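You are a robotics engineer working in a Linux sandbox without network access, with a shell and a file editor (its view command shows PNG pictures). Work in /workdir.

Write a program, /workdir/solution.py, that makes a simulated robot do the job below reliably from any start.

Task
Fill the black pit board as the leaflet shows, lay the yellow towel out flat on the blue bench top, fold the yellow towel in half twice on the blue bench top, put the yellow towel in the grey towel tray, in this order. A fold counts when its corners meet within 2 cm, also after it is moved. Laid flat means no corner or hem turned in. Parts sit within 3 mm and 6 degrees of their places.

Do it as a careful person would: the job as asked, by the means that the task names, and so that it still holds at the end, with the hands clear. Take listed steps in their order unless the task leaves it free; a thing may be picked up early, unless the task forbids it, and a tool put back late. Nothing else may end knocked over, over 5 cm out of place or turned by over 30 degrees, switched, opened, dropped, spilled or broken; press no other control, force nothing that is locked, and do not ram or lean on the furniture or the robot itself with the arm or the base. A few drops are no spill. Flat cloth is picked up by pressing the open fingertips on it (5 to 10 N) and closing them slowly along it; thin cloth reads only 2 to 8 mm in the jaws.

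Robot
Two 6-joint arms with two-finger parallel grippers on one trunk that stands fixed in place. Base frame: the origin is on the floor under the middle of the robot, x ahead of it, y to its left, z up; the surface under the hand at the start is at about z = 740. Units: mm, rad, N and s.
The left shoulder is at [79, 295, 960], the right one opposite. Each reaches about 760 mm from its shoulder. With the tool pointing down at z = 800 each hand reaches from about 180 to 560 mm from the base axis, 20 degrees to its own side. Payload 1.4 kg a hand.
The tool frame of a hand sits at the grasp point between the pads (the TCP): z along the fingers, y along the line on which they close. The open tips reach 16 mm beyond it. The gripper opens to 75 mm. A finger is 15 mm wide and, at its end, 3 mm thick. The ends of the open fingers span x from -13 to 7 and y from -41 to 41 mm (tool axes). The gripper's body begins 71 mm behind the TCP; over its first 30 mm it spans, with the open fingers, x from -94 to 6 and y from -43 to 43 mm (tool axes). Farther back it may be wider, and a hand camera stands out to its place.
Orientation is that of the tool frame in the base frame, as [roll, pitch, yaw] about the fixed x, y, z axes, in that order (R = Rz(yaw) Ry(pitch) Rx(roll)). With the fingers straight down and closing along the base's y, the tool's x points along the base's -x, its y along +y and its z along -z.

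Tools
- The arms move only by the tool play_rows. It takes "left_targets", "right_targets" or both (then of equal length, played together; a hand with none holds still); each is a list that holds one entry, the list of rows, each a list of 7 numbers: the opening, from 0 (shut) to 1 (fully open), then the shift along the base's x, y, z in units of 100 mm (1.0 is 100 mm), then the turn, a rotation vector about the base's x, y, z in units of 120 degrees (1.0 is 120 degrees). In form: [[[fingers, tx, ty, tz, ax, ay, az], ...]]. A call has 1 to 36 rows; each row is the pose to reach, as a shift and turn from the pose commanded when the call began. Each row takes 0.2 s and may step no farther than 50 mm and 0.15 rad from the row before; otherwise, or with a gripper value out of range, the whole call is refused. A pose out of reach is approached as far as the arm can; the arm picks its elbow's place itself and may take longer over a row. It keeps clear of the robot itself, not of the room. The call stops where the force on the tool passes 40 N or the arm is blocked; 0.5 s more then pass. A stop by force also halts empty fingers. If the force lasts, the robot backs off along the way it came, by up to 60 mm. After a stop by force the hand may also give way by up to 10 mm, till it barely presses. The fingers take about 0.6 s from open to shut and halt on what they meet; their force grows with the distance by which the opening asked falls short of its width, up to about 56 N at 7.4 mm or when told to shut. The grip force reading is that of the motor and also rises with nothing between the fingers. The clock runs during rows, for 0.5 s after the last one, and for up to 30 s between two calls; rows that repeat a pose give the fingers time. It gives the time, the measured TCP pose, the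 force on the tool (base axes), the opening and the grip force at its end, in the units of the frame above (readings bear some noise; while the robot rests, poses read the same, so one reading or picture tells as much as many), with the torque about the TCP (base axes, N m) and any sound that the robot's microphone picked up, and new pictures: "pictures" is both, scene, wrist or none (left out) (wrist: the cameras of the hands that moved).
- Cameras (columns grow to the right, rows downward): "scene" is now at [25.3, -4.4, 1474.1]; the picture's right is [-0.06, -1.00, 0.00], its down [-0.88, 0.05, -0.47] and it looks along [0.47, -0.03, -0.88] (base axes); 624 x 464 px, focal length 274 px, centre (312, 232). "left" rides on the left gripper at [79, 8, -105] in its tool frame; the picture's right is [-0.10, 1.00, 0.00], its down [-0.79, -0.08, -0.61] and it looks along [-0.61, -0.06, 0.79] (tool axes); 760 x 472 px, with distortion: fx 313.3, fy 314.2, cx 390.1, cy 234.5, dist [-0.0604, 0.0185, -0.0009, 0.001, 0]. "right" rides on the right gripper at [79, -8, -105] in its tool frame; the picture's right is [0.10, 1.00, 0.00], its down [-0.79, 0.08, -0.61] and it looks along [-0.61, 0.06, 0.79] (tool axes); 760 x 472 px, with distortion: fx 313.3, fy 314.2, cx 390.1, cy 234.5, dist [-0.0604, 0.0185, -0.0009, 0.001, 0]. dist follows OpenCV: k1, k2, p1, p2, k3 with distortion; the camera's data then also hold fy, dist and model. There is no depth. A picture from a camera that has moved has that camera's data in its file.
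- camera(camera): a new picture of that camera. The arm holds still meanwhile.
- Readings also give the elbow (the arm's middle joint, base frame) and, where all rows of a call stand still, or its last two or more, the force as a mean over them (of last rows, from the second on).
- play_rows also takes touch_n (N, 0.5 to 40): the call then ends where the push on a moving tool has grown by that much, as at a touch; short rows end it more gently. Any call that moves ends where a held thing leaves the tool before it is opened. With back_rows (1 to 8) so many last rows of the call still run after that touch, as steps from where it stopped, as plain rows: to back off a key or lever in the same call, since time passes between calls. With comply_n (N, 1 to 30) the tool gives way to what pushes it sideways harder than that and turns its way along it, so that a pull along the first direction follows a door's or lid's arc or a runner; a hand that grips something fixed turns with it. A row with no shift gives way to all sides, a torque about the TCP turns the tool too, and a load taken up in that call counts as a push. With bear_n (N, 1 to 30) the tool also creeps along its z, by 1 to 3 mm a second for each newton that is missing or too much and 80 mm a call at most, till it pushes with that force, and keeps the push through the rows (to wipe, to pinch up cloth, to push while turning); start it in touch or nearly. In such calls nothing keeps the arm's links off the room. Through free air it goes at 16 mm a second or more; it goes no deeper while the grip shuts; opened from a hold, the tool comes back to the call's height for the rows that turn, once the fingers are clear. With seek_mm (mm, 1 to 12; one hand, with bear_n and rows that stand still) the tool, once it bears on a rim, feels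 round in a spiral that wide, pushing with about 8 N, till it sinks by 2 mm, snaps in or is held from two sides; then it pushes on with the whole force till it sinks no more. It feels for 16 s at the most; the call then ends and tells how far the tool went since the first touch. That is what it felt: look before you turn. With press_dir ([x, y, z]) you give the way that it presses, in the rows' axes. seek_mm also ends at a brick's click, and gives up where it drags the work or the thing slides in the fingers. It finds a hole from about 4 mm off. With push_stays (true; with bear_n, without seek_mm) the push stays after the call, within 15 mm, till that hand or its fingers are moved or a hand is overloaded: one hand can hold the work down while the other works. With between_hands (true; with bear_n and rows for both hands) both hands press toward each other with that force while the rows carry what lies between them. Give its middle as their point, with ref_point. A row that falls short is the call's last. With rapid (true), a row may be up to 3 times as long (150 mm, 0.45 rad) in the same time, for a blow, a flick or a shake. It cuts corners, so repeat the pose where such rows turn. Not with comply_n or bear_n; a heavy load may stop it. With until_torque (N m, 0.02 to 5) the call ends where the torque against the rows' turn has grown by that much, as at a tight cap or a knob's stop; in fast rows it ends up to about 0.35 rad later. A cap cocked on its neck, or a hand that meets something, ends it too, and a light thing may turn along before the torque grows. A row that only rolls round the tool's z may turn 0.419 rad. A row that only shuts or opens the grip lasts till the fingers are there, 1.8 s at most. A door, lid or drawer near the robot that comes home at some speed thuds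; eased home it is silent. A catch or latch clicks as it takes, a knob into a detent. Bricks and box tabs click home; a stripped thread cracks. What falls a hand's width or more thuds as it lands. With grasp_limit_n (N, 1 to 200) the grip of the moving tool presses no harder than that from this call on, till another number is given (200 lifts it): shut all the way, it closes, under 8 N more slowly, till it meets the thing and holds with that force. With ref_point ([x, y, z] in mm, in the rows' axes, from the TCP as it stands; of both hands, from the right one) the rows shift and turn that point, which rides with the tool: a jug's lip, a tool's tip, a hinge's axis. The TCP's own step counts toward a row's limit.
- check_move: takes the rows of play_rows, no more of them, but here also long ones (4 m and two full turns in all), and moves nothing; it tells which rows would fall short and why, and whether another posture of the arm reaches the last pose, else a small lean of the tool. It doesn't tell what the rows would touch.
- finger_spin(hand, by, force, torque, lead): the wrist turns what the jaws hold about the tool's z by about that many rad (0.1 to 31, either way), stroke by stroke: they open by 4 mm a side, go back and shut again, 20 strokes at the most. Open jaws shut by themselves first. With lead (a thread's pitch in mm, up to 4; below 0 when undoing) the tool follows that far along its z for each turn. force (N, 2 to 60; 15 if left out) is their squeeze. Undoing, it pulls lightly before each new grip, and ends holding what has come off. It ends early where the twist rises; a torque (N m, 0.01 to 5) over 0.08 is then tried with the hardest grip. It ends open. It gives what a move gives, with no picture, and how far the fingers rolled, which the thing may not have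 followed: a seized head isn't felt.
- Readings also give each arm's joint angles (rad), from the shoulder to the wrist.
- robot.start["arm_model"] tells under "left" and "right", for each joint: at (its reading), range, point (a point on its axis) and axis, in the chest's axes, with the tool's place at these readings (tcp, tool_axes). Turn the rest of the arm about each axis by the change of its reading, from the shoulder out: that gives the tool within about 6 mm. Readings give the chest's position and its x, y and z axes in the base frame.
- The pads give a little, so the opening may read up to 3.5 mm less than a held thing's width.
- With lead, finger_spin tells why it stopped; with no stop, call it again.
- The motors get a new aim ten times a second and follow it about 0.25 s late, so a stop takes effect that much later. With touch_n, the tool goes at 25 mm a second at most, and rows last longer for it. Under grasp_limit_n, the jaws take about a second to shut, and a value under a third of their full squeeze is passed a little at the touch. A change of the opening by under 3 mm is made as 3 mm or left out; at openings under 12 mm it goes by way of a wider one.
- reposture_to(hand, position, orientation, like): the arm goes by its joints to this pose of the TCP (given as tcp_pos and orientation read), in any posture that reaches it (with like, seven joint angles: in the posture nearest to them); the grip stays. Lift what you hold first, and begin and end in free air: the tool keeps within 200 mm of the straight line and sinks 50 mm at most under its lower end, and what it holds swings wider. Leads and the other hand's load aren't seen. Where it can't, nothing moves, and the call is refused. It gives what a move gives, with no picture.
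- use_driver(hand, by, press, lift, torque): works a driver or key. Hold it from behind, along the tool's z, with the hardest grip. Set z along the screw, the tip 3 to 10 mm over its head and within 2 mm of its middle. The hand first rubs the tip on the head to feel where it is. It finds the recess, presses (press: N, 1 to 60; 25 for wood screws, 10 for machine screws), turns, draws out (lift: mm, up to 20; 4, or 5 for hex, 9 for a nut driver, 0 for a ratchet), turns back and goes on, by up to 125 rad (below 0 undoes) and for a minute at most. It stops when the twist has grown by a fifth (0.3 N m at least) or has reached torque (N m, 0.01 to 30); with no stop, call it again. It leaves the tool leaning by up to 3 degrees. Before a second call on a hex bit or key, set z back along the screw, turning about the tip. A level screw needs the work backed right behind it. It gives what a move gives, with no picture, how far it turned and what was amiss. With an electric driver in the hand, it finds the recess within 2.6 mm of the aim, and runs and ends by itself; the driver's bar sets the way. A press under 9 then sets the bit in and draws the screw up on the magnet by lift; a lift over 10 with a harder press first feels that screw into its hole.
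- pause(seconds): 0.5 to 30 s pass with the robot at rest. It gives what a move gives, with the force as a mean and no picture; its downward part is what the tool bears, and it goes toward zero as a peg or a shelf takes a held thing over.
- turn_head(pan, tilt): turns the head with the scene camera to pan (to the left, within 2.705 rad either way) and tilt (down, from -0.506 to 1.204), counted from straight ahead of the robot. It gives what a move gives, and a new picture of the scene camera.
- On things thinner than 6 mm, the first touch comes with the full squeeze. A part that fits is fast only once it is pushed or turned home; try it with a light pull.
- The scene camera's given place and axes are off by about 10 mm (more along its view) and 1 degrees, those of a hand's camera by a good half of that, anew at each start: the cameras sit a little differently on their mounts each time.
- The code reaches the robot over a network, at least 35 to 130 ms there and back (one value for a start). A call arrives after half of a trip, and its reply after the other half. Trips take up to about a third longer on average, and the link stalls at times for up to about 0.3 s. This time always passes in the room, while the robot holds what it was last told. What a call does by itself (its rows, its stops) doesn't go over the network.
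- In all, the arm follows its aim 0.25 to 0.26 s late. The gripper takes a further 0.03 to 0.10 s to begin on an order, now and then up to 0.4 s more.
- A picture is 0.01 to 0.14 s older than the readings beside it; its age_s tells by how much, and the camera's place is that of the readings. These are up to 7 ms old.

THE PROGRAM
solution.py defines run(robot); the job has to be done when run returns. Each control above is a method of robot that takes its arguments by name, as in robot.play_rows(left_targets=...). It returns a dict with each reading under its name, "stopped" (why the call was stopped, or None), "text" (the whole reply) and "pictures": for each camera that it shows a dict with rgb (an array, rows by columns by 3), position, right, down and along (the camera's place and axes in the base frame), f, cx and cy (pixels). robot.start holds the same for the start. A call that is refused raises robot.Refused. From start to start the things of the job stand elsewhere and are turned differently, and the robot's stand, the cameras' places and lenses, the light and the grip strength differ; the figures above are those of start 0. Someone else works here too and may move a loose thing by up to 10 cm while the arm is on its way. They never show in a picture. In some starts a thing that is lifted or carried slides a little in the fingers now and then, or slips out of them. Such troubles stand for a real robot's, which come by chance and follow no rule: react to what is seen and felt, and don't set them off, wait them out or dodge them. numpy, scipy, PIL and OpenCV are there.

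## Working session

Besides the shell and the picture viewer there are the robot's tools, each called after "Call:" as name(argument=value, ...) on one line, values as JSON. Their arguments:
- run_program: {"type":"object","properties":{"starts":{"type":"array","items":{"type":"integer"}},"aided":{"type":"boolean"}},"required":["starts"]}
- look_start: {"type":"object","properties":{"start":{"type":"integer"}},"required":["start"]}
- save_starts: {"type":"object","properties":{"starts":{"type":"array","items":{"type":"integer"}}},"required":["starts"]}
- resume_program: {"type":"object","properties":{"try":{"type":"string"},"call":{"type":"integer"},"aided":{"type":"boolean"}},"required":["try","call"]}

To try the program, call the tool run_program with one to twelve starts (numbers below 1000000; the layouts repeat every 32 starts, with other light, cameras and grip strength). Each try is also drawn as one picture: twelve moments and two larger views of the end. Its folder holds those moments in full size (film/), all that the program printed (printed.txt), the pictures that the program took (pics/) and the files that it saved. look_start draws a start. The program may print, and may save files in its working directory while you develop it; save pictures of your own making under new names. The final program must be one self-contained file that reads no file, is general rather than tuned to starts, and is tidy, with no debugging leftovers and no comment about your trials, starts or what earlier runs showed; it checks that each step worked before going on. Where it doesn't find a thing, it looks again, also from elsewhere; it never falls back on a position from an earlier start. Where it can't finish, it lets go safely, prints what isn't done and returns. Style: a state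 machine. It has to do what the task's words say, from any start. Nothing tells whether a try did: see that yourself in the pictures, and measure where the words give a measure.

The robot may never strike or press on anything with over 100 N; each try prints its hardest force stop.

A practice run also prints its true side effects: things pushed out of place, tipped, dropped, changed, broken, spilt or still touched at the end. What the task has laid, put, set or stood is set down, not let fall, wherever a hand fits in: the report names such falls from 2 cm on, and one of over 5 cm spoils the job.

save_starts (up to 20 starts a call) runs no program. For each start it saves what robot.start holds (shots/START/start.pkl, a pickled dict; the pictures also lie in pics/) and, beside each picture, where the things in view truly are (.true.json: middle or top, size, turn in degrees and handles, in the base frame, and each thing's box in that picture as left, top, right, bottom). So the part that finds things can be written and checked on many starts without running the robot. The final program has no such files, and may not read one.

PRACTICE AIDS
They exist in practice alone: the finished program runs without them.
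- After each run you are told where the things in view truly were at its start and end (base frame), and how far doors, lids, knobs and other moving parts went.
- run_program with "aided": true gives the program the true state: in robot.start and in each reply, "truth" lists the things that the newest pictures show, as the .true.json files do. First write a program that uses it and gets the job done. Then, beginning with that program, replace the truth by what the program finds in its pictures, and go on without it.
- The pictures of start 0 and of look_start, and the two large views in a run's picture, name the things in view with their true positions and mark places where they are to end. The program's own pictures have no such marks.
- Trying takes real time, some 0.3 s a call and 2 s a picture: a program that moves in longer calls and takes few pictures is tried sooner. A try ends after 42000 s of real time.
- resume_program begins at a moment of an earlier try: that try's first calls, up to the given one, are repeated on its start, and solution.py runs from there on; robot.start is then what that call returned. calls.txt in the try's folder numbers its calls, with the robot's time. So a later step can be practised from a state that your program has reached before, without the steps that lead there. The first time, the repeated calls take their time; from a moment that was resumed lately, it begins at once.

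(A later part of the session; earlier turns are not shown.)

```bash
cd /workdir; wc -l src/* dev/*.py; cat dev/build.sh
```

```text
   108 src/10_geometry.py
    43 src/20_kinematics.py
   257 src/30_vision.py
   170 src/40_models.py
   213 src/45_finding.py
   115 src/47_towel_sight.py
   249 src/50_arms.py
   223 src/60_moving.py
   427 src/70_parts.py
   230 src/75_strokes.py
   302 src/80_towel.py
   199 src/90_job.py
    44 dev/common.py
    21 dev/corner_stats.py
    12 dev/crops.py
    24 dev/dry.py
    23 dev/ex1.py
    42 dev/ex10.py
    26 dev/ex2.py
    23 dev/ex3.py
     6 dev/ex4.py
    40 dev/ex5.py
    66 dev/ex6.py
    79 dev/ex7.py
    20 dev/ex8.py
    11 dev/ex9.py
    34 dev/fake.py
    15 dev/heads.py
    15 dev/hook.py
    78 dev/kin0.py
    27 dev/lab.py
    30 dev/lab_fold.py
    53 dev/lib.py
    56 dev/mock.py
    12 dev/mont.py
     9 dev/pics.py
     9 dev/pinches.py
    15 dev/short.py
    18 dev/state.py
    13 dev/story.py
     5 dev/sub.py
     8 dev/tips.py
    28 dev/towel_log.py
    15 dev/towel_story.py
     1 dev/variant.py
  3414 total
#!/bin/bash
# build.sh [dev files...] : concatenates src (+ dev additions) into solution.py
cd /workdir
python - "$@" <<'P'
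import glob,sys
parts=[open(f).read().strip('\n') for f in sorted(glob.glob('src/[0-9]*.py'))+sys.argv[1:]]
open('solution.py','w').write('\n\n\n'.join(parts)+'\n')
compile(open('solution.py').read(),'solution.py','exec')
P
grep -hoE '^(def |class )?[A-Za-z_]+( =|\(|:)' src/[0-9]*.py | sed -E 's/^(def|class) //; s/( =|\(|:)//' | sort | uniq -d | sed 's/^/DUPLICATE /'
```

```bash
cd /workdir; cat src/10_geometry.py src/20_kinematics.py src/50_arms.py
```

```text
import collections
import copy
import itertools
import math
import typing

import cv2
import numpy as np
from scipy.ndimage import gaussian_filter1d, maximum_filter1d
from scipy.optimize import least_squares
from scipy.sparse.csgraph import shortest_path
from scipy.spatial import ConvexHull
from scipy.spatial.distance import cdist
from scipy.spatial.transform import Rotation

BENCH = 740.0
BENCH_HALF = np.array([350.0, 650.0])
SIDE = {"left": 1, "right": -1}
OTHER = {"left": "right", "right": "left"}
UP = np.array([0.0, 0.0, 1.0])
rad = math.radians
norm = np.linalg.norm
inv = np.linalg.inv


class Trouble(Exception):
    """A step has not worked; the state machine decides what follows."""


# ---------------------------------------------------------------- geometry


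def rx(a):
    c, s = math.cos(a), math.sin(a)
    return np.array([[1, 0, 0], [0, c, -s], [0, s, c]])


def ry(a):
    c, s = math.cos(a), math.sin(a)
    return np.array([[c, 0, s], [0, 1, 0], [-s, 0, c]])


def rz(a):
    c, s = math.cos(a), math.sin(a)
    return np.array([[c, -s, 0], [s, c, 0], [0, 0, 1]])


def rotm(vector):
    return cv2.Rodrigues(np.array(vector, float))[0]


def rotvec(R):
    return Rotation.from_matrix(R).as_rotvec()


def pose(p=(0, 0, 0), R=None):
    T = np.eye(4)
    T[:3, 3] = p
    if R is not None:
        T[:3, :3] = R
    return T


def apply(T, points):
    return np.asarray(points, float) @ T[:3, :3].T + T[:3, 3]


def shifted(T, by):
    return pose(T[:3, 3] + by, T[:3, :3])


def nudged(T, d):
    """T after a small shift d[:3] and turn d[3:], both in its own axes."""
    return T @ pose(d[:3], rotm(d[3:]))


def offset(A, B):
    """The d for which nudged(A, d) is B."""
    E = inv(A) @ B
    return np.r_[E[:3, 3], rotvec(E[:3, :3])]


def unit(v):
    v = np.asarray(v, float)
    return v / np.maximum(norm(v, axis=-1, keepdims=True), 1e-9)


def wrap(angle, period=2 * math.pi):
    return (angle + period / 2) % period - period / 2


def bearing(v):
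    return math.atan2(v[1], v[0])


def level(angle):
    return np.array([math.cos(angle), math.sin(angle), 0.0])


def at_height(p, z):
    return np.array([p[0], p[1], z], float)


def tool(p, heading, lean=0.0):
    """Tool pose with a level closing line; the fingers lean along heading, away from the camera."""
    return pose(p, rz(heading) @ ry(math.pi - lean))


# ---------------------------------------------------------------- arm kinematics

UPPER_ARM, FOREARM, BEND = 264.0, math.hypot(60, 245), math.atan2(60, 245)
LINKS = np.array([[20, 0, 0], [0, 0, 264], [-60, 0, 245], [0, 0, 74.1], [0, 0, 0], [44, 0, 166.3]], float)
LOWEST = np.array([-1.9, -1.536, 0.3, -1.536, -1.536, -2.059])
HIGHEST = np.array([1.9, 2.059, 3.054, 1.536, 1.536, 2.059])


def shoulder(hand):
    return np.array([60.0, 300.0 * SIDE[hand], 960.0])


def frames(hand, angles):
    """The frame at the end of each link; the last is the tool's."""
    T, result = pose(shoulder(hand)), []
    for turn, angle, link in zip((rz, ry, ry, ry, rx, rz), angles, LINKS):
        T = T @ pose(R=turn(angle)) @ pose(link)
        result.append(T)
    return result


def angles_for(hand, T):
    """Joint angles for a tool pose with the elbow up; the elbow is negative where it is too far."""
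    wrist = apply(T, -LINKS[5]) - shoulder(hand)
    swing = bearing(wrist)
    M = rz(-swing) @ T[:3, :3]
    pitch = wrap(math.atan2(M[0, 2], M[2, 2]) - math.pi) + math.pi
    out = math.hypot(*wrist[:2]) - 20 - LINKS[3, 2] * math.sin(pitch)
    up = wrist[2] - LINKS[3, 2] * math.cos(pitch)
    cosine = (out**2 + up**2 - UPPER_ARM**2 - FOREARM**2) / (2 * UPPER_ARM * FOREARM)
    fold = math.acos(max(cosine, -1)) if cosine <= 1 else 0.0
    lift = math.atan2(out, up) - math.atan2(FOREARM * math.sin(fold), UPPER_ARM + FOREARM * math.cos(fold))
    elbow = fold + BEND if cosine <= 1 else 1 - cosine
    yaw = math.asin(min(1, max(-1, -M[1, 2])))
    return np.array([swing, lift, elbow, pitch - lift - fold - BEND, yaw, math.atan2(M[1, 0], M[1, 1])])


def weight_torques(angles):
    """The torque of the arm's own weight on the shoulder, the elbow and the wrist (N m)."""
    upper, fore, hand = np.cumsum(angles[1:4])
    wrist = (1.0 + 0.49 * math.cos(angles[4])) * math.sin(hand)
    elbow = wrist + 5.2 * math.sin(fore - BEND)
    return np.array([elbow + 8.5 * math.sin(upper), elbow, wrist])
# ---------------------------------------------------------------- the arms and their motion

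FULL_OPENING = 75.0
JOINT_WEIGHTS = np.array([3.0, 3.0, 2.5, 1.5, 1.0, 0.8])


def finger_points():
    """Points on the left finger's skin, with its pad at y = 0."""
    points = []
    for z in (16, 10, 3, -5, -14, -24, -35, -46, -58, -70):
        edge, thin = (np.interp(-z, (-16, 2.4, 27, 55), v) for v in ((-5.5, -21, -43, -58), (2, 4.2, 10, 20)))
        thick = np.interp(-z, (-16, 12, 48), (3, 7, 22))
        shares = np.linspace(0, 1, 2 + int((8 - edge) / 14))
        points += [[edge + s * (8 - edge), thin + s * (thick - thin), z, 0] for s in shares]
        points += [[edge, 0, z, 0], [8, 0, z, 0]]
    return np.array(points, float)


FINGER_BALLS = finger_points()
HAND_BALLS = np.array(
    [[x, y, -87, 21] for x in (-78, -44, -10) for y in (-27, 0, 27)]
    + [[-44, 0, -125, 47], [-44, 0, -166, 50], [25, 0, -115, 16], [55, 0, -115, 16], [87, 0, -115, 22]],
    float,
)


def hand_balls(width):
    finger = FINGER_BALLS + [0, width / 2, 0, 0]
    return np.vstack([finger, finger * [1, -1, 1, 1], HAND_BALLS])


def placed(T, balls):
    """Balls, given as rows of x, y, z and radius, moved by T."""
    return np.c_[apply(T, balls[:, :3]), balls[:, 3]]


def gap(balls, things, most=80.0):
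    """The least distance between some balls and (solids, pose) pairs."""
    for solids, T in things:
        local = (balls[:, :3] - T[:3, 3]) @ T[:3, :3]
        low, high = (local - balls[:, 3:]).min(0), (local + balls[:, 3:]).max(0)
        for solid in solids:
            if np.maximum(low - solid.high, solid.low - high).max() < most:
                outside = (local @ solid.planes[:, :3].T + solid.planes[:, 3]).max(1)
                most = min(most, (outside - balls[:, 3]).min())
    return most


def gap_between(balls, others):
    return (cdist(balls[:, :3], others[:, :3]) - balls[:, 3:] - others[:, 3]).min()


def between(A, B, share):
    turn = rotm(share * rotvec(B[:3, :3] @ A[:3, :3].T))
    return pose(A[:3, 3] + share * (B[:3, 3] - A[:3, 3]), turn @ A[:3, :3])


def strides(A, B):
    """How many rows at full speed lie between two poses."""
    d = offset(A, B)
    return max(norm(d[:3]) / 45, norm(d[3:]) / 0.135)


def line(A, B, steps=8):
    return [between(A, B, share) for share in np.linspace(0, 1, steps + 1)[1:]]


class Arm:
    """What an arm reads and was told, how its true pose differs from that, and what it holds."""

    def __init__(self, hand, reply):
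        self.hand = hand
        self.offsets, self.sag, self.shift = np.zeros(6), np.full(3, rad(0.3)), np.zeros(3)
        self.mount = CAMERA_MOUNT[hand]
        self.opening, self.held, self.hold = FULL_OPENING, None, None
        self.note(reply)
        self.aim = self.read

    def note(self, reply):
        turn = Rotation.from_euler("xyz", reply[self.hand + "_orientation"]).as_matrix()
        self.read = pose(reply[self.hand + "_tcp_pos"], turn)
        self.angles = angles_for(self.hand, self.read)
        self.width = reply[self.hand + "_gripper_width"]
        self.force = np.array(reply[self.hand + "_ft_force"])

    def slack(self, angles):
        """How far the true joint angles lie from the ones that are read."""
        return self.offsets + np.r_[0, self.sag * weight_torques(angles), 0, 0]

    def true(self, read):
        angles = angles_for(self.hand, read)
        return shifted(frames(self.hand, angles + self.slack(angles))[-1], self.shift)

    def angles_at(self, T):
        """The joint angles that are read at a true pose."""
        angles = angles_for(self.hand, shifted(T, -self.shift))
        return angles - self.slack(angles - self.slack(angles))

    def reading_at(self, T):
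        return frames(self.hand, self.angles_at(T))[-1]

    @property
    def T(self):
        return self.true(self.read)

    def leeway(self, T):
        """How far the joints are from their limits at a true pose (rad)."""
        angles = self.angles_at(T)
        return min((angles - LOWEST).min(), (HIGHEST - angles).min())

    def distance(self, T):
        """How far the joints have to turn to get to a pose."""
        return norm((self.angles_at(T) - self.angles) * JOINT_WEIGHTS)

    def balls(self, T, width=None, loaded=True):
        """Balls that cover the arm, and what it holds, at a true pose."""
        parts = [hand_balls(max(self.width, self.opening) if width is None else width)]
        if loaded and self.held is not None:
            parts.append(placed(self.hold, self.held.balls))
        base, elbow, wrist = (F[:3, 3] for F in frames(self.hand, angles_for(self.hand, T))[:3])
        links = [[*(elbow + s * (wrist - elbow)), 55] for s in (0, 0.25, 0.5, 0.75, 1)] + [[*(base + elbow) / 2, 55]]
        return np.vstack([placed(T, np.vstack(parts)), links])


class Rig:
    """Plays paths of true tool poses on the robot and takes its pictures."""

    def __init__(self, robot):
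        self.robot = robot
        self.arms = {hand: Arm(hand, robot.start) for hand in SIDE}
        self.head_error = np.eye(4)

    def call(self, control, **arguments):
        try:
            reply = getattr(self.robot, control)(**arguments)
        except self.robot.Refused as refusal:
            raise Trouble(f"the robot refused a move: {refusal}")
        for arm in self.arms.values():
            if arm.hand + "_tcp_pos" in reply:
                arm.note(reply)
        return reply

    def play(self, paths, speed=1.0, rest=0, trust=0.0, **options):
        """Follow paths of equal length in step; tells why the robot stopped short, if it did.

        With trust 1 the rows count from where the arms were read, which takes out their lag.
        """
        nodes = {}
        if any(arm.leeway(T) < -0.15 for arm in paths for T in paths[arm]):
            raise Trouble("a pose is out of reach")
        for arm, path in paths.items():
            arm.aim = between(arm.aim, arm.read, trust)
            nodes[arm] = [arm.aim] + [arm.reading_at(T) for T in path]
        lengths = np.max([[strides(A, B) for A, B in zip(n, n[1:])] for n in nodes.values()], axis=0)
        run = np.r_[0, np.cumsum(lengths + 1e-6)]
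        count = max(1, math.ceil(run[-1] / speed - 0.01))
        marks = np.linspace(0, 1, count + 1)[1:]
        if count > 2:
            marks = np.cumsum(np.r_[0.5, np.ones(count - 1), 0.5]) / count
        places = np.interp(np.r_[marks, np.ones(rest)] * run[-1], run, np.arange(len(run)))
        rows = {arm: [pose_along(n, place) for place in places] for arm, n in nodes.items()}
        for first in range(0, len(places), 36):
            stopped = self.send({arm: r[first : first + 36] for arm, r in rows.items()}, **options)
            if stopped:
                return stopped
        return None

    def send(self, rows, openings=None, **options):
        for arm, poses in rows.items():
            widths = openings[arm] if openings else [arm.opening] * len(poses)
            options[arm.hand + "_targets"] = [[as_row(arm.aim, T, w) for T, w in zip(poses, widths)]]
        stopped = self.call("play_rows", pictures="none", **options)["stopped"]
        for arm, poses in rows.items():
            arm.aim = arm.read if stopped else poses[-1]
        return stopped

    def straight(self, goals, speed=1.0, **options):
        return self.play({arm: line(arm.true(arm.aim), T) for arm, T in goals.items()}, speed, **options)

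    def settle(self, goals, within=1.0, tries=3, speed=0.5):
        """Go straight to nearby poses and correct the lag of the soft joints."""
        for _ in range(tries):
            if all(norm(offset(arm.T, T) * [1, 1, 1, 60, 60, 60]) < within for arm, T in goals.items()):
                return
            if self.play({arm: line(arm.T, T) for arm, T in goals.items()}, speed, trust=1.0):
                raise Trouble("the arm met something")

    def grip(self, openings, rows=1, **options):
        """Set the jaws, in so many even steps."""
        steps = {arm: np.linspace(arm.opening, width, rows + 1)[1:] for arm, width in openings.items()}
        for arm, width in openings.items():
            arm.opening = width
        return self.send({arm: [arm.aim] * rows for arm in openings}, steps, **options)

    def press(self, arms, force, rows, **options):
        """Creep down till the hands bear with a force; the aims are unknown until they lift again."""
        return self.send({arm: [arm.aim] * rows for arm in arms}, bear_n=force, press_dir=[0, 0, -1], **options)

    def ease_off(self, arm):
        """Take the load off a hand that presses, till it begins to rise."""
        height = arm.T[2, 3]
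        for _ in range(6):
            if arm.T[2, 3] < height + 1:
                self.send({arm: [shifted(arm.aim, UP * 8)]})
        arm.aim = arm.read

    def lift(self, arms, height):
        """Raise hands that press on something, and take the aims from where they come to rest."""
        starts = {arm: arm.true(arm.aim) for arm in arms}
        stopped = self.play({arm: [within_reach(arm, T, shifted(T, UP * height))] for arm, T in starts.items()}, 0.4)
        for arm in arms:
            arm.aim = arm.read
        return stopped

    def hand_view(self, arm):
        picture = self.call("camera", camera=arm.hand)["pictures"][arm.hand]
        return View(picture, arm.T @ arm.mount, gripper(arm.T, arm.width))

    def head_view(self):
        picture = self.call("camera", camera="scene")["pictures"]["scene"]
        axes = Rotation.from_matrix(np.array([picture["right"], picture["down"], picture["along"]]).T).as_matrix()
        return View(picture, pose(picture["position"], axes) @ self.head_error)


def within_reach(arm, start, goal):
    """The last pose on the straight line to a goal that the arm can take."""
    return [start, *itertools.takewhile(lambda T: arm.leeway(T) > -0.02, line(start, goal))][-1]


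def pose_along(nodes, place):
    k = min(int(place), len(nodes) - 2)
    return between(nodes[k], nodes[k + 1], place - k)


def as_row(start, T, width):
    turn = rotvec(T[:3, :3] @ start[:3, :3].T) / rad(120)
    return [float(v) for v in (min(1, max(0, width / FULL_OPENING)), *(T[:3, 3] - start[:3, 3]) / 100, *turn)]


def sweep(hand, A, B, steps=None):
    """The poses on the way from A to B when all joints turn evenly."""
    a, b = angles_for(hand, A), angles_for(hand, B)
    steps = steps or max(2, math.ceil(abs(b - a) @ [16, 16, 12, 7, 5, 4]))
    return [frames(hand, a + share * (b - a))[-1] for share in np.linspace(0, 1, steps + 1)[1:]]


def parked(hand):
    """A pose in which the arm hides nothing of the bench from the head."""
    return tool([280, 300 * SIDE[hand], 1300], 0, rad(90))
```

```bash
cd /workdir; cat src/60_moving.py src/75_strokes.py
```

```text
# ---------------------------------------------------------------- getting about without touching

SIGHT_LINE = unit([-0.33, 0.0, 0.94])


def strain(arm, T):
    """How awkward a pose is for the arm; infinite where it cannot be held."""
    leeway, elbow = arm.leeway(T), arm.angles_at(T)[2]
    return math.inf if leeway < 0.04 or elbow < 0.6 else max(0, 0.3 - leeway) * 5 + max(0, 1.1 - elbow) * 4


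def crowding(clearance, least=3.0):
    return math.inf if clearance < least else max(0, 12 - clearance) / 4


def least_costly(choices, surcharge):
    """The best of some (cost, ...) choices, or None; the surcharge is only reckoned for those that can win."""
    best = (math.inf,)
    for choice in sorted(choices, key=lambda choice: choice[0]):
        if choice[0] >= best[0]:
            break
        best = min(best, (choice[0] + surcharge(choice), *choice[1:]), key=lambda choice: choice[0])
    return best if best[0] < math.inf else None


def shortest_way(hand, poses, is_clear):
    """The poses along the shortest clear route from the first pose to the second, by way of the others."""
    angles = [angles_for(hand, T) * JOINT_WEIGHTS for T in poses]
    lengths, legs = cdist(angles, angles) + 0.05, {}
    while True:
        before = shortest_path(lengths, indices=0, return_predecessors=True)[1]
        if before[1] < 0:
            return None
        route = [1]
        while route[0] != 0:
            route.insert(0, before[route[0]])
        for leg in zip(route, route[1:]):
            if leg not in legs:
                legs[leg] = sweep(hand, poses[leg[0]], poses[leg[1]])
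                if not all(is_clear(T) for T in legs[leg]):
                    lengths[leg] = 0
                    break
        else:
            return [T for leg in zip(route, route[1:]) for T in legs[leg]]


def aside(hand):
    """Where an arm waits while the other works."""
    return tool([330, 290 if hand == "left" else -380, 1040], 0, rad(30))


class Mover:
    """Chooses poses and ways for the arms that keep clear of the scene and of each other."""

    def __init__(self, rig, scene):
        self.rig, self.scene, self.arms = rig, scene, rig.arms

    def other(self, arm):
        return self.arms[OTHER[arm.hand]]

    def room(self, arm, *but, other=True):
        """A function that gives the arm's clearance at a pose; with low, the fingers may be down at the bench."""
        things = self.scene.obstacles(arm.held, self.other(arm).held, *but)
        mate = self.other(arm).balls(self.other(arm).T) if other else None

        def clearance(T, width=None, low=False, loaded=True):
            balls = arm.balls(T, width, loaded)
            heights = (balls[:, 2] - balls[:, 3])[balls[:, 3] > (15 if low else -1)] - BENCH
            most = min(75.0, heights.min())
            if T[0, 3] < 350:
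                most = gap(arm.balls(arm.reading_at(T), width, False), [(PLATFORM, pose())], most)
            return gap(balls, things, min(most, gap_between(balls, mate)) if other else most)

        return clearance

    def way(self, arm, goal, margin, but=()):
        """The shortest clear way through a few raised poses; a tight start or end is left as fast as can be."""
        clearance, start = self.room(arm, *but), arm.true(arm.aim)
        ends = [(T, clearance(T)) for T in (start, goal)]
        vias = [shifted(T, [-0.2 * rise, 0, rise]) for T in (start, goal) for rise in (30, 70, 130, 210)]
        vias += [shifted(start, UP * 50), start @ pose([0, 0, -50])]
        halfway = sweep(arm.hand, start, goal, 2)[0]
        vias += [shifted(halfway, [dx, 0, rise]) for dx in (-70, 0, 70) for rise in (40, 110, 200)]
        vias += [aside(arm.hand), tool([380, 180 * SIDE[arm.hand], 1000], 0, rad(20))]
        poses = [start, goal] + [T for T in vias if arm.leeway(T) > 0.02]
        for grace in (0, 50):

            def is_clear(T):
                gone = [max(0, norm(offset(E, T) * [1, 1, 1, 100, 100, 100]) - grace) for E, _ in ends]
                return clearance(T) > min(margin, *(left - 1 - grace / 20 + d / 5 for (_, left), d in zip(ends, gone)))

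            way = shortest_way(arm.hand, poses, is_clear)
            if way:
                return way
        raise Trouble("there is no clear way for the arm")

    def travel(self, arm, goal, margin=25, but=(), rest=1, alone=True):
        """Go to a pose by a clear way; when the arm works alone, the other makes room for it."""
        other = self.other(arm)
        if alone and not other.held and gap_between(arm.balls(goal), other.balls(other.T)) < 60:
            self.step_aside(other)
        if self.rig.play({arm: self.way(arm, goal, margin, but)}, 0.75 if arm.held else 1.0, rest, trust=0.5):
            raise Trouble("the arm was stopped on its way")

    def step_aside(self, arm):
        if norm(arm.T[:3, 3] - aside(arm.hand)[:3, 3]) > 40:
            if self.rig.play({arm: self.way(arm, aside(arm.hand), 25)}, trust=0.5):
                raise Trouble("the arm was stopped on its way")

    def park(self):
        """Raise both arms out of the head's sight."""
        ways = {arm: self.way(arm, parked(hand), 25) for hand, arm in self.arms.items()}
        count = max(len(way) for way in ways.values())
        ways = {arm: [pose_along([arm.T] + way, s) for s in np.linspace(0, len(way), count + 1)[1:]] for arm, way in ways.items()}
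        if self.rig.play(ways, trust=0.5):
            raise Trouble("the arms were stopped on their way up")

    def viewpoints(self, arm, target, distances, leans=(-20, 0, 15, 30, 45), margin=30):
        """Poses from which the hand's camera sees a point, the handiest first."""
        clearance, choices = self.room(arm, other=False), []
        for k, distance in enumerate(distances):
            for lean, heading in itertools.product(leans, range(-160, 161, 20)):
                T = tool(target, rad(heading), rad(lean))
                T = shifted(T, -T[:3, :3] @ (arm.mount[:3, 3] + distance * SIGHT_LINE))
                angles = arm.angles_at(T)
                if angles[2] > 0.85 and arm.leeway(T) > 0.08:
                    choices.append((arm.distance(T) + abs(lean - 15) / 30 + abs(angles[5]) + k, T))
        for _, T in sorted(choices, key=lambda choice: choice[0]):
            eye = apply(T, arm.mount[:3, 3])
            blocked = first_hit(self.scene.things(), eye, unit(target - eye)[None])[0][0] < norm(target - eye) - 60
            if not blocked and clearance(T) > margin:
                yield T

    def look_at(self, arm, target, distances, **options):
        """A picture of a point from the hand's camera, or None where the arm cannot get a view."""
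        for T in self.viewpoints(arm, target, distances, **options):
            self.travel(arm, T)
            return self.rig.hand_view(arm)
        return None

    def refit_board(self, view, spread=(6, 6, 5, 1.2, 1.2, 1.2), reach=30):
        """The board's outline in a hand's picture, starting from where it was last seen."""
        board, view = self.scene.board, view.among(self.scene.things(self.scene.board, *self.scene.seated()))
        solids = board.solids + [moved(s, part.seat) for part in self.scene.seated() for s in part.solids]
        guesses = [board.T]
        if reach:
            tries = [board.T @ pose([0, 0, z], rz(rad(a))) for a, z in ((0, 0), (-4, 0), (4, 0), (0, 14), (0, -14))]
            guesses = [T for _, T in slide(view, solids, tries, reach, BENCH_BLUE)[:1]]
        fits = [Fit([view], solids, T, spread, board.T, (10, 6, 4, 3, 2), BENCH_BLUE) for T in guesses]
        return fits[0] if fits and fits[0].share > 0.6 and fits[0].count > 50 else None

    def find_board(self, first):
        """Find the board again from farther off; gives the view that shows it."""
        board = self.scene.board
        for arm, distances in ((first, (340, 400, 280)), (self.other(first), (400, 480, 560))):
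            view = self.look_at(arm, board.middle(), distances, margin=50)
            fit = view and self.refit_board(view, (40, 40, 8, 2, 2, 10), 60)
            if view and not fit:
                fit = self.scene.find(view, board, board.spot()[0], least=0.5)
            if fit:
                board.T = fit.T
                return view
        raise Trouble("the board is not to be seen")


# ---------------------------------------------------------------- calibration


def find_mount(rig, arm):
    """Where the hand's camera really sits, from the outline of the fingers in its picture."""
    view = rig.hand_view(arm)
    view.T, view.things = CAMERA_MOUNT[arm.hand], []
    solids = [moved(s, pose([0, side * arm.width / 2, 0])) for side in (1, -1) for s in FINGERS[side]] + PALM
    guesses = [pose(-view.T[:3, 2] * d) for d in range(-30, 36, 5)]
    guess = pose(slide(view, solids, guesses, 50, ANY_BACKDROP)[0][1][:3, 3])
    fit = Fit([view], solids, guess, [8, 8, 10, 0.3, 0.3, 0.3], pose(), (12, 8, 5, 3, 2), ANY_BACKDROP)
    if fit.share < 0.6:
        raise Trouble("the fingers are unclear in the hand's picture")
    arm.mount = inv(fit.T) @ view.T


def board_sightings(mover, arm, count=6):
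    """See the board from poses that differ widely; (reading, board in the tool frame, weights) for each."""
    board = mover.scene.board
    poses = list(mover.viewpoints(arm, board.middle(), (290, 350, 420, 500, 580, 660), range(0, 76, 15), 60))
    angles = np.array([angles_for(arm.hand, T) for T in poses]) * [1.5, 1.5, 1, 1, 1, 0.5]
    nearness = np.array([np.clip(1.5 - norm(T[:3, 3] - board.middle()) / 500, 0.2, 1) for T in poses])
    chosen = [0]
    while len(chosen) < min(count + 3, len(poses)):
        chosen.append((cdist(angles, angles[chosen]).min(1) * nearness).argmax())
    planned, spare, sightings = chosen[:count], chosen[count:], []
    while planned:
        k = min(planned, key=lambda k: arm.distance(poses[k]))
        planned.remove(k)
        mover.travel(arm, poses[k], margin=60, rest=2)
        fit = mover.refit_board(mover.rig.hand_view(arm), (40, 40, 40, 6, 6, 6), 90)
        if fit and fit.count > 100:
            weights = np.linalg.cholesky(inv(fit.cov / 4 + np.diag([0.3] * 3 + [0.001] * 3) ** 2)).T
            sightings.append((arm.read, inv(arm.T) @ fit.T, weights))
        elif spare:
            planned.append(spare.pop(0))
    if len(sightings) < 2:
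        raise Trouble("the board was not seen well enough to calibrate the arm")
    return sightings


def calibrate(arm, sightings, board):
    """Find the joint offsets, the sag and the shift of an arm that make its sightings agree with the head's."""

    def residuals(x):
        arm.offsets, arm.sag, arm.shift = rad(2.5) * x[:6], rad(0.3) + rad(0.12) * x[6:9], [12, 9, 4] * x[9:12]
        twist, misses = pose(R=rotm(rad(0.25) * x[12:])), [x]
        for read, relative, weights in sightings:
            miss = weights @ offset(arm.true(read) @ twist @ relative, board.T)
            misses.append(miss / (1 + miss @ miss / 60) ** 0.25)
        return np.concatenate(misses)

    x = least_squares(residuals, np.zeros(15), max_nfev=25).x
    misses = residuals(x)[len(x) :]
    if np.median(abs(misses)) > 3:
        raise Trouble(f"the sightings of the {arm.hand} hand do not agree")
    arm.mount = pose(R=rotm(rad(0.25) * x[12:])) @ arm.mount
    return misses
# ---------------------------------------------------------------- strokes: pinching the cloth and carrying it

PINCH_LEANS = (-30, -15, 0, 15, 25, 35, 42)
CARRY_STYLES = np.array(list(itertools.product(range(-60, 61, 12), (*PINCH_LEANS, 52, 65), range(-45, 46, 15))))
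WITHDRAWAL = pose([0, 0, -45])
EMPTY = 1.0  # jaws that read less than this hold nothing

Stop = collections.namedtuple("Stop", "point heading roll", defaults=(0.0,))
Route = collections.namedtuple("Route", "cost paths")


class Manner(typing.NamedTuple):
    """How to make a stroke. Between its first two stops the jaws close on the bench. Angles are in degrees."""

    openings: tuple  # at these two stops
    rolls: tuple  # likewise
    lean: float
    bite: tuple  # the least and the most that the jaws may read with the right layers between them
    release: float  # the opening for letting go
    twist: float = 0  # how far the hand may turn off its heading once it holds; with none, it also keeps its lean


def tips_at(point, heading, lean, roll=0.0):
    """The tool pose that has the foremost edge of the fingertips at a point."""
    turn = rz(heading) @ rx(roll) @ ry(math.pi - lean)
    return pose(point, turn) @ pose([-6.5 * np.clip(lean / rad(15), -0.85, 1), 0, -16.2])


def tips_of(arm):
    return apply(arm.T, [0, 0, 16.2])


def scoop(edge, outward, manner):
    """The first two stops for taking an edge: one finger pins the cloth, the other sweeps it up from outside."""

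    def half_span(opening, roll):
        return opening / 2 * (UP * math.sin(roll) - outward * math.cos(roll))

    jaws = list(zip(manner.openings, np.radians(manner.rolls)))
    pin = edge + 8 * outward + UP + 2 * half_span(*jaws[0])
    return [Stop(pin - half_span(opening, roll), bearing(outward) - math.pi / 2, -roll) for opening, roll in jaws]


def cheapest(routes):
    return min(filter(None, routes), key=lambda route: route[0], default=None)


def part_of(paths, first, last=None):
    return {arm: path[first:last] for arm, path in paths.items()}


class Ground:
    """A map of how far each spot of the bench top lies from things, from the edges and from the head's blind zone."""

    CELL, LOW = 3.0, np.array([100.0, -900.0])

    def __init__(self, scene, things):
        x, y = np.mgrid[0:300, 0:600] * self.CELL + self.LOW[:, None, None]
        low, high = scene.bounds()
        free = ((x > max(low[0] - 6, 180)) & (x < high[0]) & (y > low[1]) & (y < high[1])).astype(np.uint8)
        for solids, T in things:
            cells = self.cells(apply(T, np.vstack([solid.points for solid in solids])))
            cv2.fillConvexPoly(free, cv2.convexHull(cells[:, ::-1].astype(np.int32)), 0)
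        self.map = self.CELL * (cv2.distanceTransform(free, cv2.DIST_L2, 5) - cv2.distanceTransform(1 - free, cv2.DIST_L2, 5))

    def cells(self, points):
        return np.clip(((points[..., :2] - self.LOW) / self.CELL).round().astype(int), 0, [299, 599])

    def room(self, middles, turn, length, width):
        """The least clearance round rectangles whose length lies along a direction."""
        share = np.linspace(-0.5, 0.5, 16)
        rim = np.array([(s * length, e * width, 0) for a in share for b in (-0.5, 0.5) for s, e in ((a, b), (b, a))])
        cells = self.cells(np.asarray(middles)[..., None, :] + rim @ rz(turn).T)
        return self.map[cells[..., 0], cells[..., 1]].min(-1)


class Stroker:
    """Finds hand poses for the stops of a stroke, and makes the stroke."""

    def __init__(self, mover):
        self.mover, self.rig, self.scene, self.arms = mover, mover.rig, mover.scene, mover.arms
        self.pinching = {}

    def route(self, arm, stops, manner, mate=None, but=()):
        """The cheapest Route of an arm through some stops, clear of the other arm's balls at each; or None."""
        clearance = self.mover.room(arm, self.scene.heap, *but, other=False)

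        def pose_at(k, style):
            point, heading, roll = stops[k]
            roll = roll * math.copysign(1, 90 - style[0]) + rad(style[2])
            return tips_at(point, heading + rad(style[0]), rad(style[1]), roll)

        def awkwardness(style, first, last):
            cost = 0.0
            if any(strain(arm, pose_at(k, style)) == math.inf for k in range(first, last + 1)):
                return math.inf
            for k in range(first, last + 1):
                T, width = pose_at(k, style), manner.release if k else manner.openings[0]
                poses = [T] + [shifted(T, UP * 45)] * (k == 0) + [T @ WITHDRAWAL] * (k == len(stops) - 1)
                apart = gap_between(arm.balls(T, width), mate[k]) if mate else math.inf
                room = min(apart, *(clearance(P, width, True) for P in poses))
                cost += (max(strain(arm, P) for P in poses) + crowding(room - 5)) / (3 if k else 1)
            return cost

        def styles_for(side):
            fixed = 2 if manner.twist else len(stops)
            leans = [(0.03 * abs(lean - manner.lean), np.array([side, lean, 0])) for lean in PINCH_LEANS]
            best = least_costly(leans, lambda choice: awkwardness(choice[1], 0, fixed - 1))
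            if not best:
                return None
            cost, styles = best[0], [best[1]] * fixed
            options = CARRY_STYLES[abs(CARRY_STYLES[:, 0]) <= manner.twist] + [side, 0, 0]
            for k in range(fixed, len(stops)):
                changes = (norm(options - styles[-1], axis=1) / 70) ** 2
                twists = (norm(options - styles[0], axis=1) / 55) ** 2 * (k / len(stops)) ** 4
                best = least_costly(zip(changes + twists, options), lambda choice: awkwardness(choice[1], k, k))
                if not best:
                    return None
                cost, styles = cost + best[0], styles + [best[1]]
            return cost, styles

        best = cheapest(map(styles_for, (0, 180)))
        return best and Route(best[0], {arm: [pose_at(k, style) for k, style in enumerate(best[1])]})

    def plan(self, strokes, manner, but=()):
        """The cheapest Route for one or two arms, each with some (cost, stops) to choose from; or None."""
        whole, mate = Route(0.0, {}), None
        for arm, choices in strokes.items():
            best = None
            for cost, stops in sorted(choices, key=lambda choice: choice[0]):
                route = (not best or cost < best.cost) and self.route(arm, stops, manner, mate, but)
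                best = cheapest([best, route and Route(cost + route.cost, route.paths)])
            if not best:
                return None
            whole = Route(whole.cost + best.cost, whole.paths | best.paths)
            mate = [arm.balls(T, manner.openings[0]) for T in best.paths[arm]]
        return whole

    def solo(self, choices, manner, but=()):
        """The cheapest Route for either arm alone, or None."""
        return cheapest(self.plan({arm: choices}, manner, but) for arm in self.arms.values())

    def displacement(self, arm, point, reach=60):
        """How far the towel's rim round a point lies from where the head saw it, by the hand's picture; or None."""
        view, slack, cell = self.rig.hand_view(arm), 10, 2.5
        plan = Plan(view, point - reach, point + reach, BENCH + 4, cell)
        free = unhidden(view, view.things + gripper(self.mover.other(arm).T, self.mover.other(arm).width))
        valid = ((plan.of(free) > 0.5) & plan.seen).astype(np.float32)
        seen = plan.of(yellow(view).astype(np.float32)) > 0.5
        expected = np.zeros(np.array(valid.shape) + 2 * slack, np.float32)
        cells = (self.scene.towel.rim[:, :2] - plan.low) / cell + slack
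        cv2.fillPoly(expected, [(cells[:, ::-1] * 16).round().astype(np.int32)], 1, shift=4)
        wrong = cv2.matchTemplate(expected, valid * (1 - 2 * seen).astype(np.float32), cv2.TM_CCORR) + (valid * seen).sum()
        shifts = -cell * (np.moveaxis(np.indices(wrong.shape), 0, 2) - slack)
        k = np.unravel_index((wrong + 0.1 * (shifts**2).sum(2)).argmin(), wrong.shape)
        return np.r_[shifts[k], 0], wrong[k] / (valid.sum() + 100)

    def approach(self, goals, manner):
        """Bring the open fingertips to just over their places, and see that the towel still lies there."""
        for k, (arm, T) in enumerate(goals.items()):
            arm.opening = manner.openings[0]
            self.mover.travel(arm, shifted(T, UP * 45), margin=18, but=(self.scene.heap,), alone=k == 0)
        for arm, T in goals.items():
            shift, mismatch = self.displacement(arm, T[:3, 3])
            if norm(shift) > 20 or mismatch > 0.25:
                raise Trouble("the towel is not where it was seen")
        for height in (20, 11):
            self.rig.settle({arm: shifted(T, UP * height) for arm, T in goals.items()}, tries=1)

    def sweep_shut(self, paths, manner):
        """Close the jaws on the bench from the first pose of each path to the second, and then shut them."""
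        rows = {}
        for arm, (start, end, *_) in paths.items():
            lag = arm.true(arm.aim)[:3, 3] - start[:3, 3]
            rows[arm] = [arm.reading_at(shifted(T, lag)) for T in line(start, end, 7)]
            arm.opening = manner.openings[1]
        widths = np.linspace(*manner.openings, 8)[1:]
        self.rig.send(rows, {arm: widths for arm in paths}, bear_n=5, press_dir=[0, 0, -1])
        self.rig.grip({arm: 0 for arm in paths}, bear_n=5, press_dir=[0, 0, -1])

    def pinch(self, route, manner):
        """Take the towel at the start of a Route and raise it a little; gives the rest of its paths."""
        if not route:
            raise Trouble("the towel is out of reach")
        paths = route.paths
        self.approach({arm: path[0] for arm, path in paths.items()}, manner)
        self.pinching = paths
        self.rig.press(paths, 5, 5)
        self.sweep_shut(paths, manner)
        self.rig.lift(paths, 35)
        if not all(manner.bite[0] < arm.width < manner.bite[1] for arm in paths):
            self.release(manner.openings[0])
            raise Trouble("a pinch has not taken the layers it should")
        return part_of(paths, 2)

    def carry(self, paths, speed=0.4, rest=0):
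        """Follow paths in step, by straight lines."""
        lines = {arm: [T for A, B in zip([arm.T] + path, path) for T in line(A, B, 4)] for arm, path in paths.items()}
        if self.rig.play(lines, speed, rest, trust=0.7) or any(arm.width < EMPTY for arm in paths):
            raise Trouble("the towel has slipped or caught on something")

    def lay(self, paths, manner):
        """Carry the cloth to just the place where the paths end, and let it go."""
        self.carry(paths)
        self.rig.settle({arm: path[-1] for arm, path in paths.items()}, tries=1, speed=0.3)
        self.release(manner.release)

    def stroke(self, route, manner):
        self.lay(self.pinch(route, manner), manner)

    def set_down(self):
        """End a stroke that went wrong: at its end if the cloth has slipped, else back where it began."""
        if self.pinching:
            passed = max(np.argmin([strides(arm.T, T) for T in path]) for arm, path in self.pinching.items())
            way = 1 if any(arm.width < EMPTY for arm in self.pinching) else -1
            paths = {arm: [shifted(T, UP * 10) for T in path[passed::way]] for arm, path in self.pinching.items()}
            try:
                self.rig.play(paths, 0.4, trust=1.0)
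            finally:
                self.release(40)

    def release(self, opening):
        """Open the jaws and draw the fingers out of the cloth."""
        arms, self.pinching = self.pinching, {}
        self.rig.grip({arm: opening for arm in arms}, 2)
        paths = {}
        for arm in arms:
            free = within_reach(arm, arm.T, shifted(arm.T @ WITHDRAWAL, UP * 5))
            paths[arm] = line(arm.T, free, 4) + line(free, within_reach(arm, free, shifted(free, UP * 40)), 4)
        self.rig.play(paths, 0.3, trust=1.0)
```

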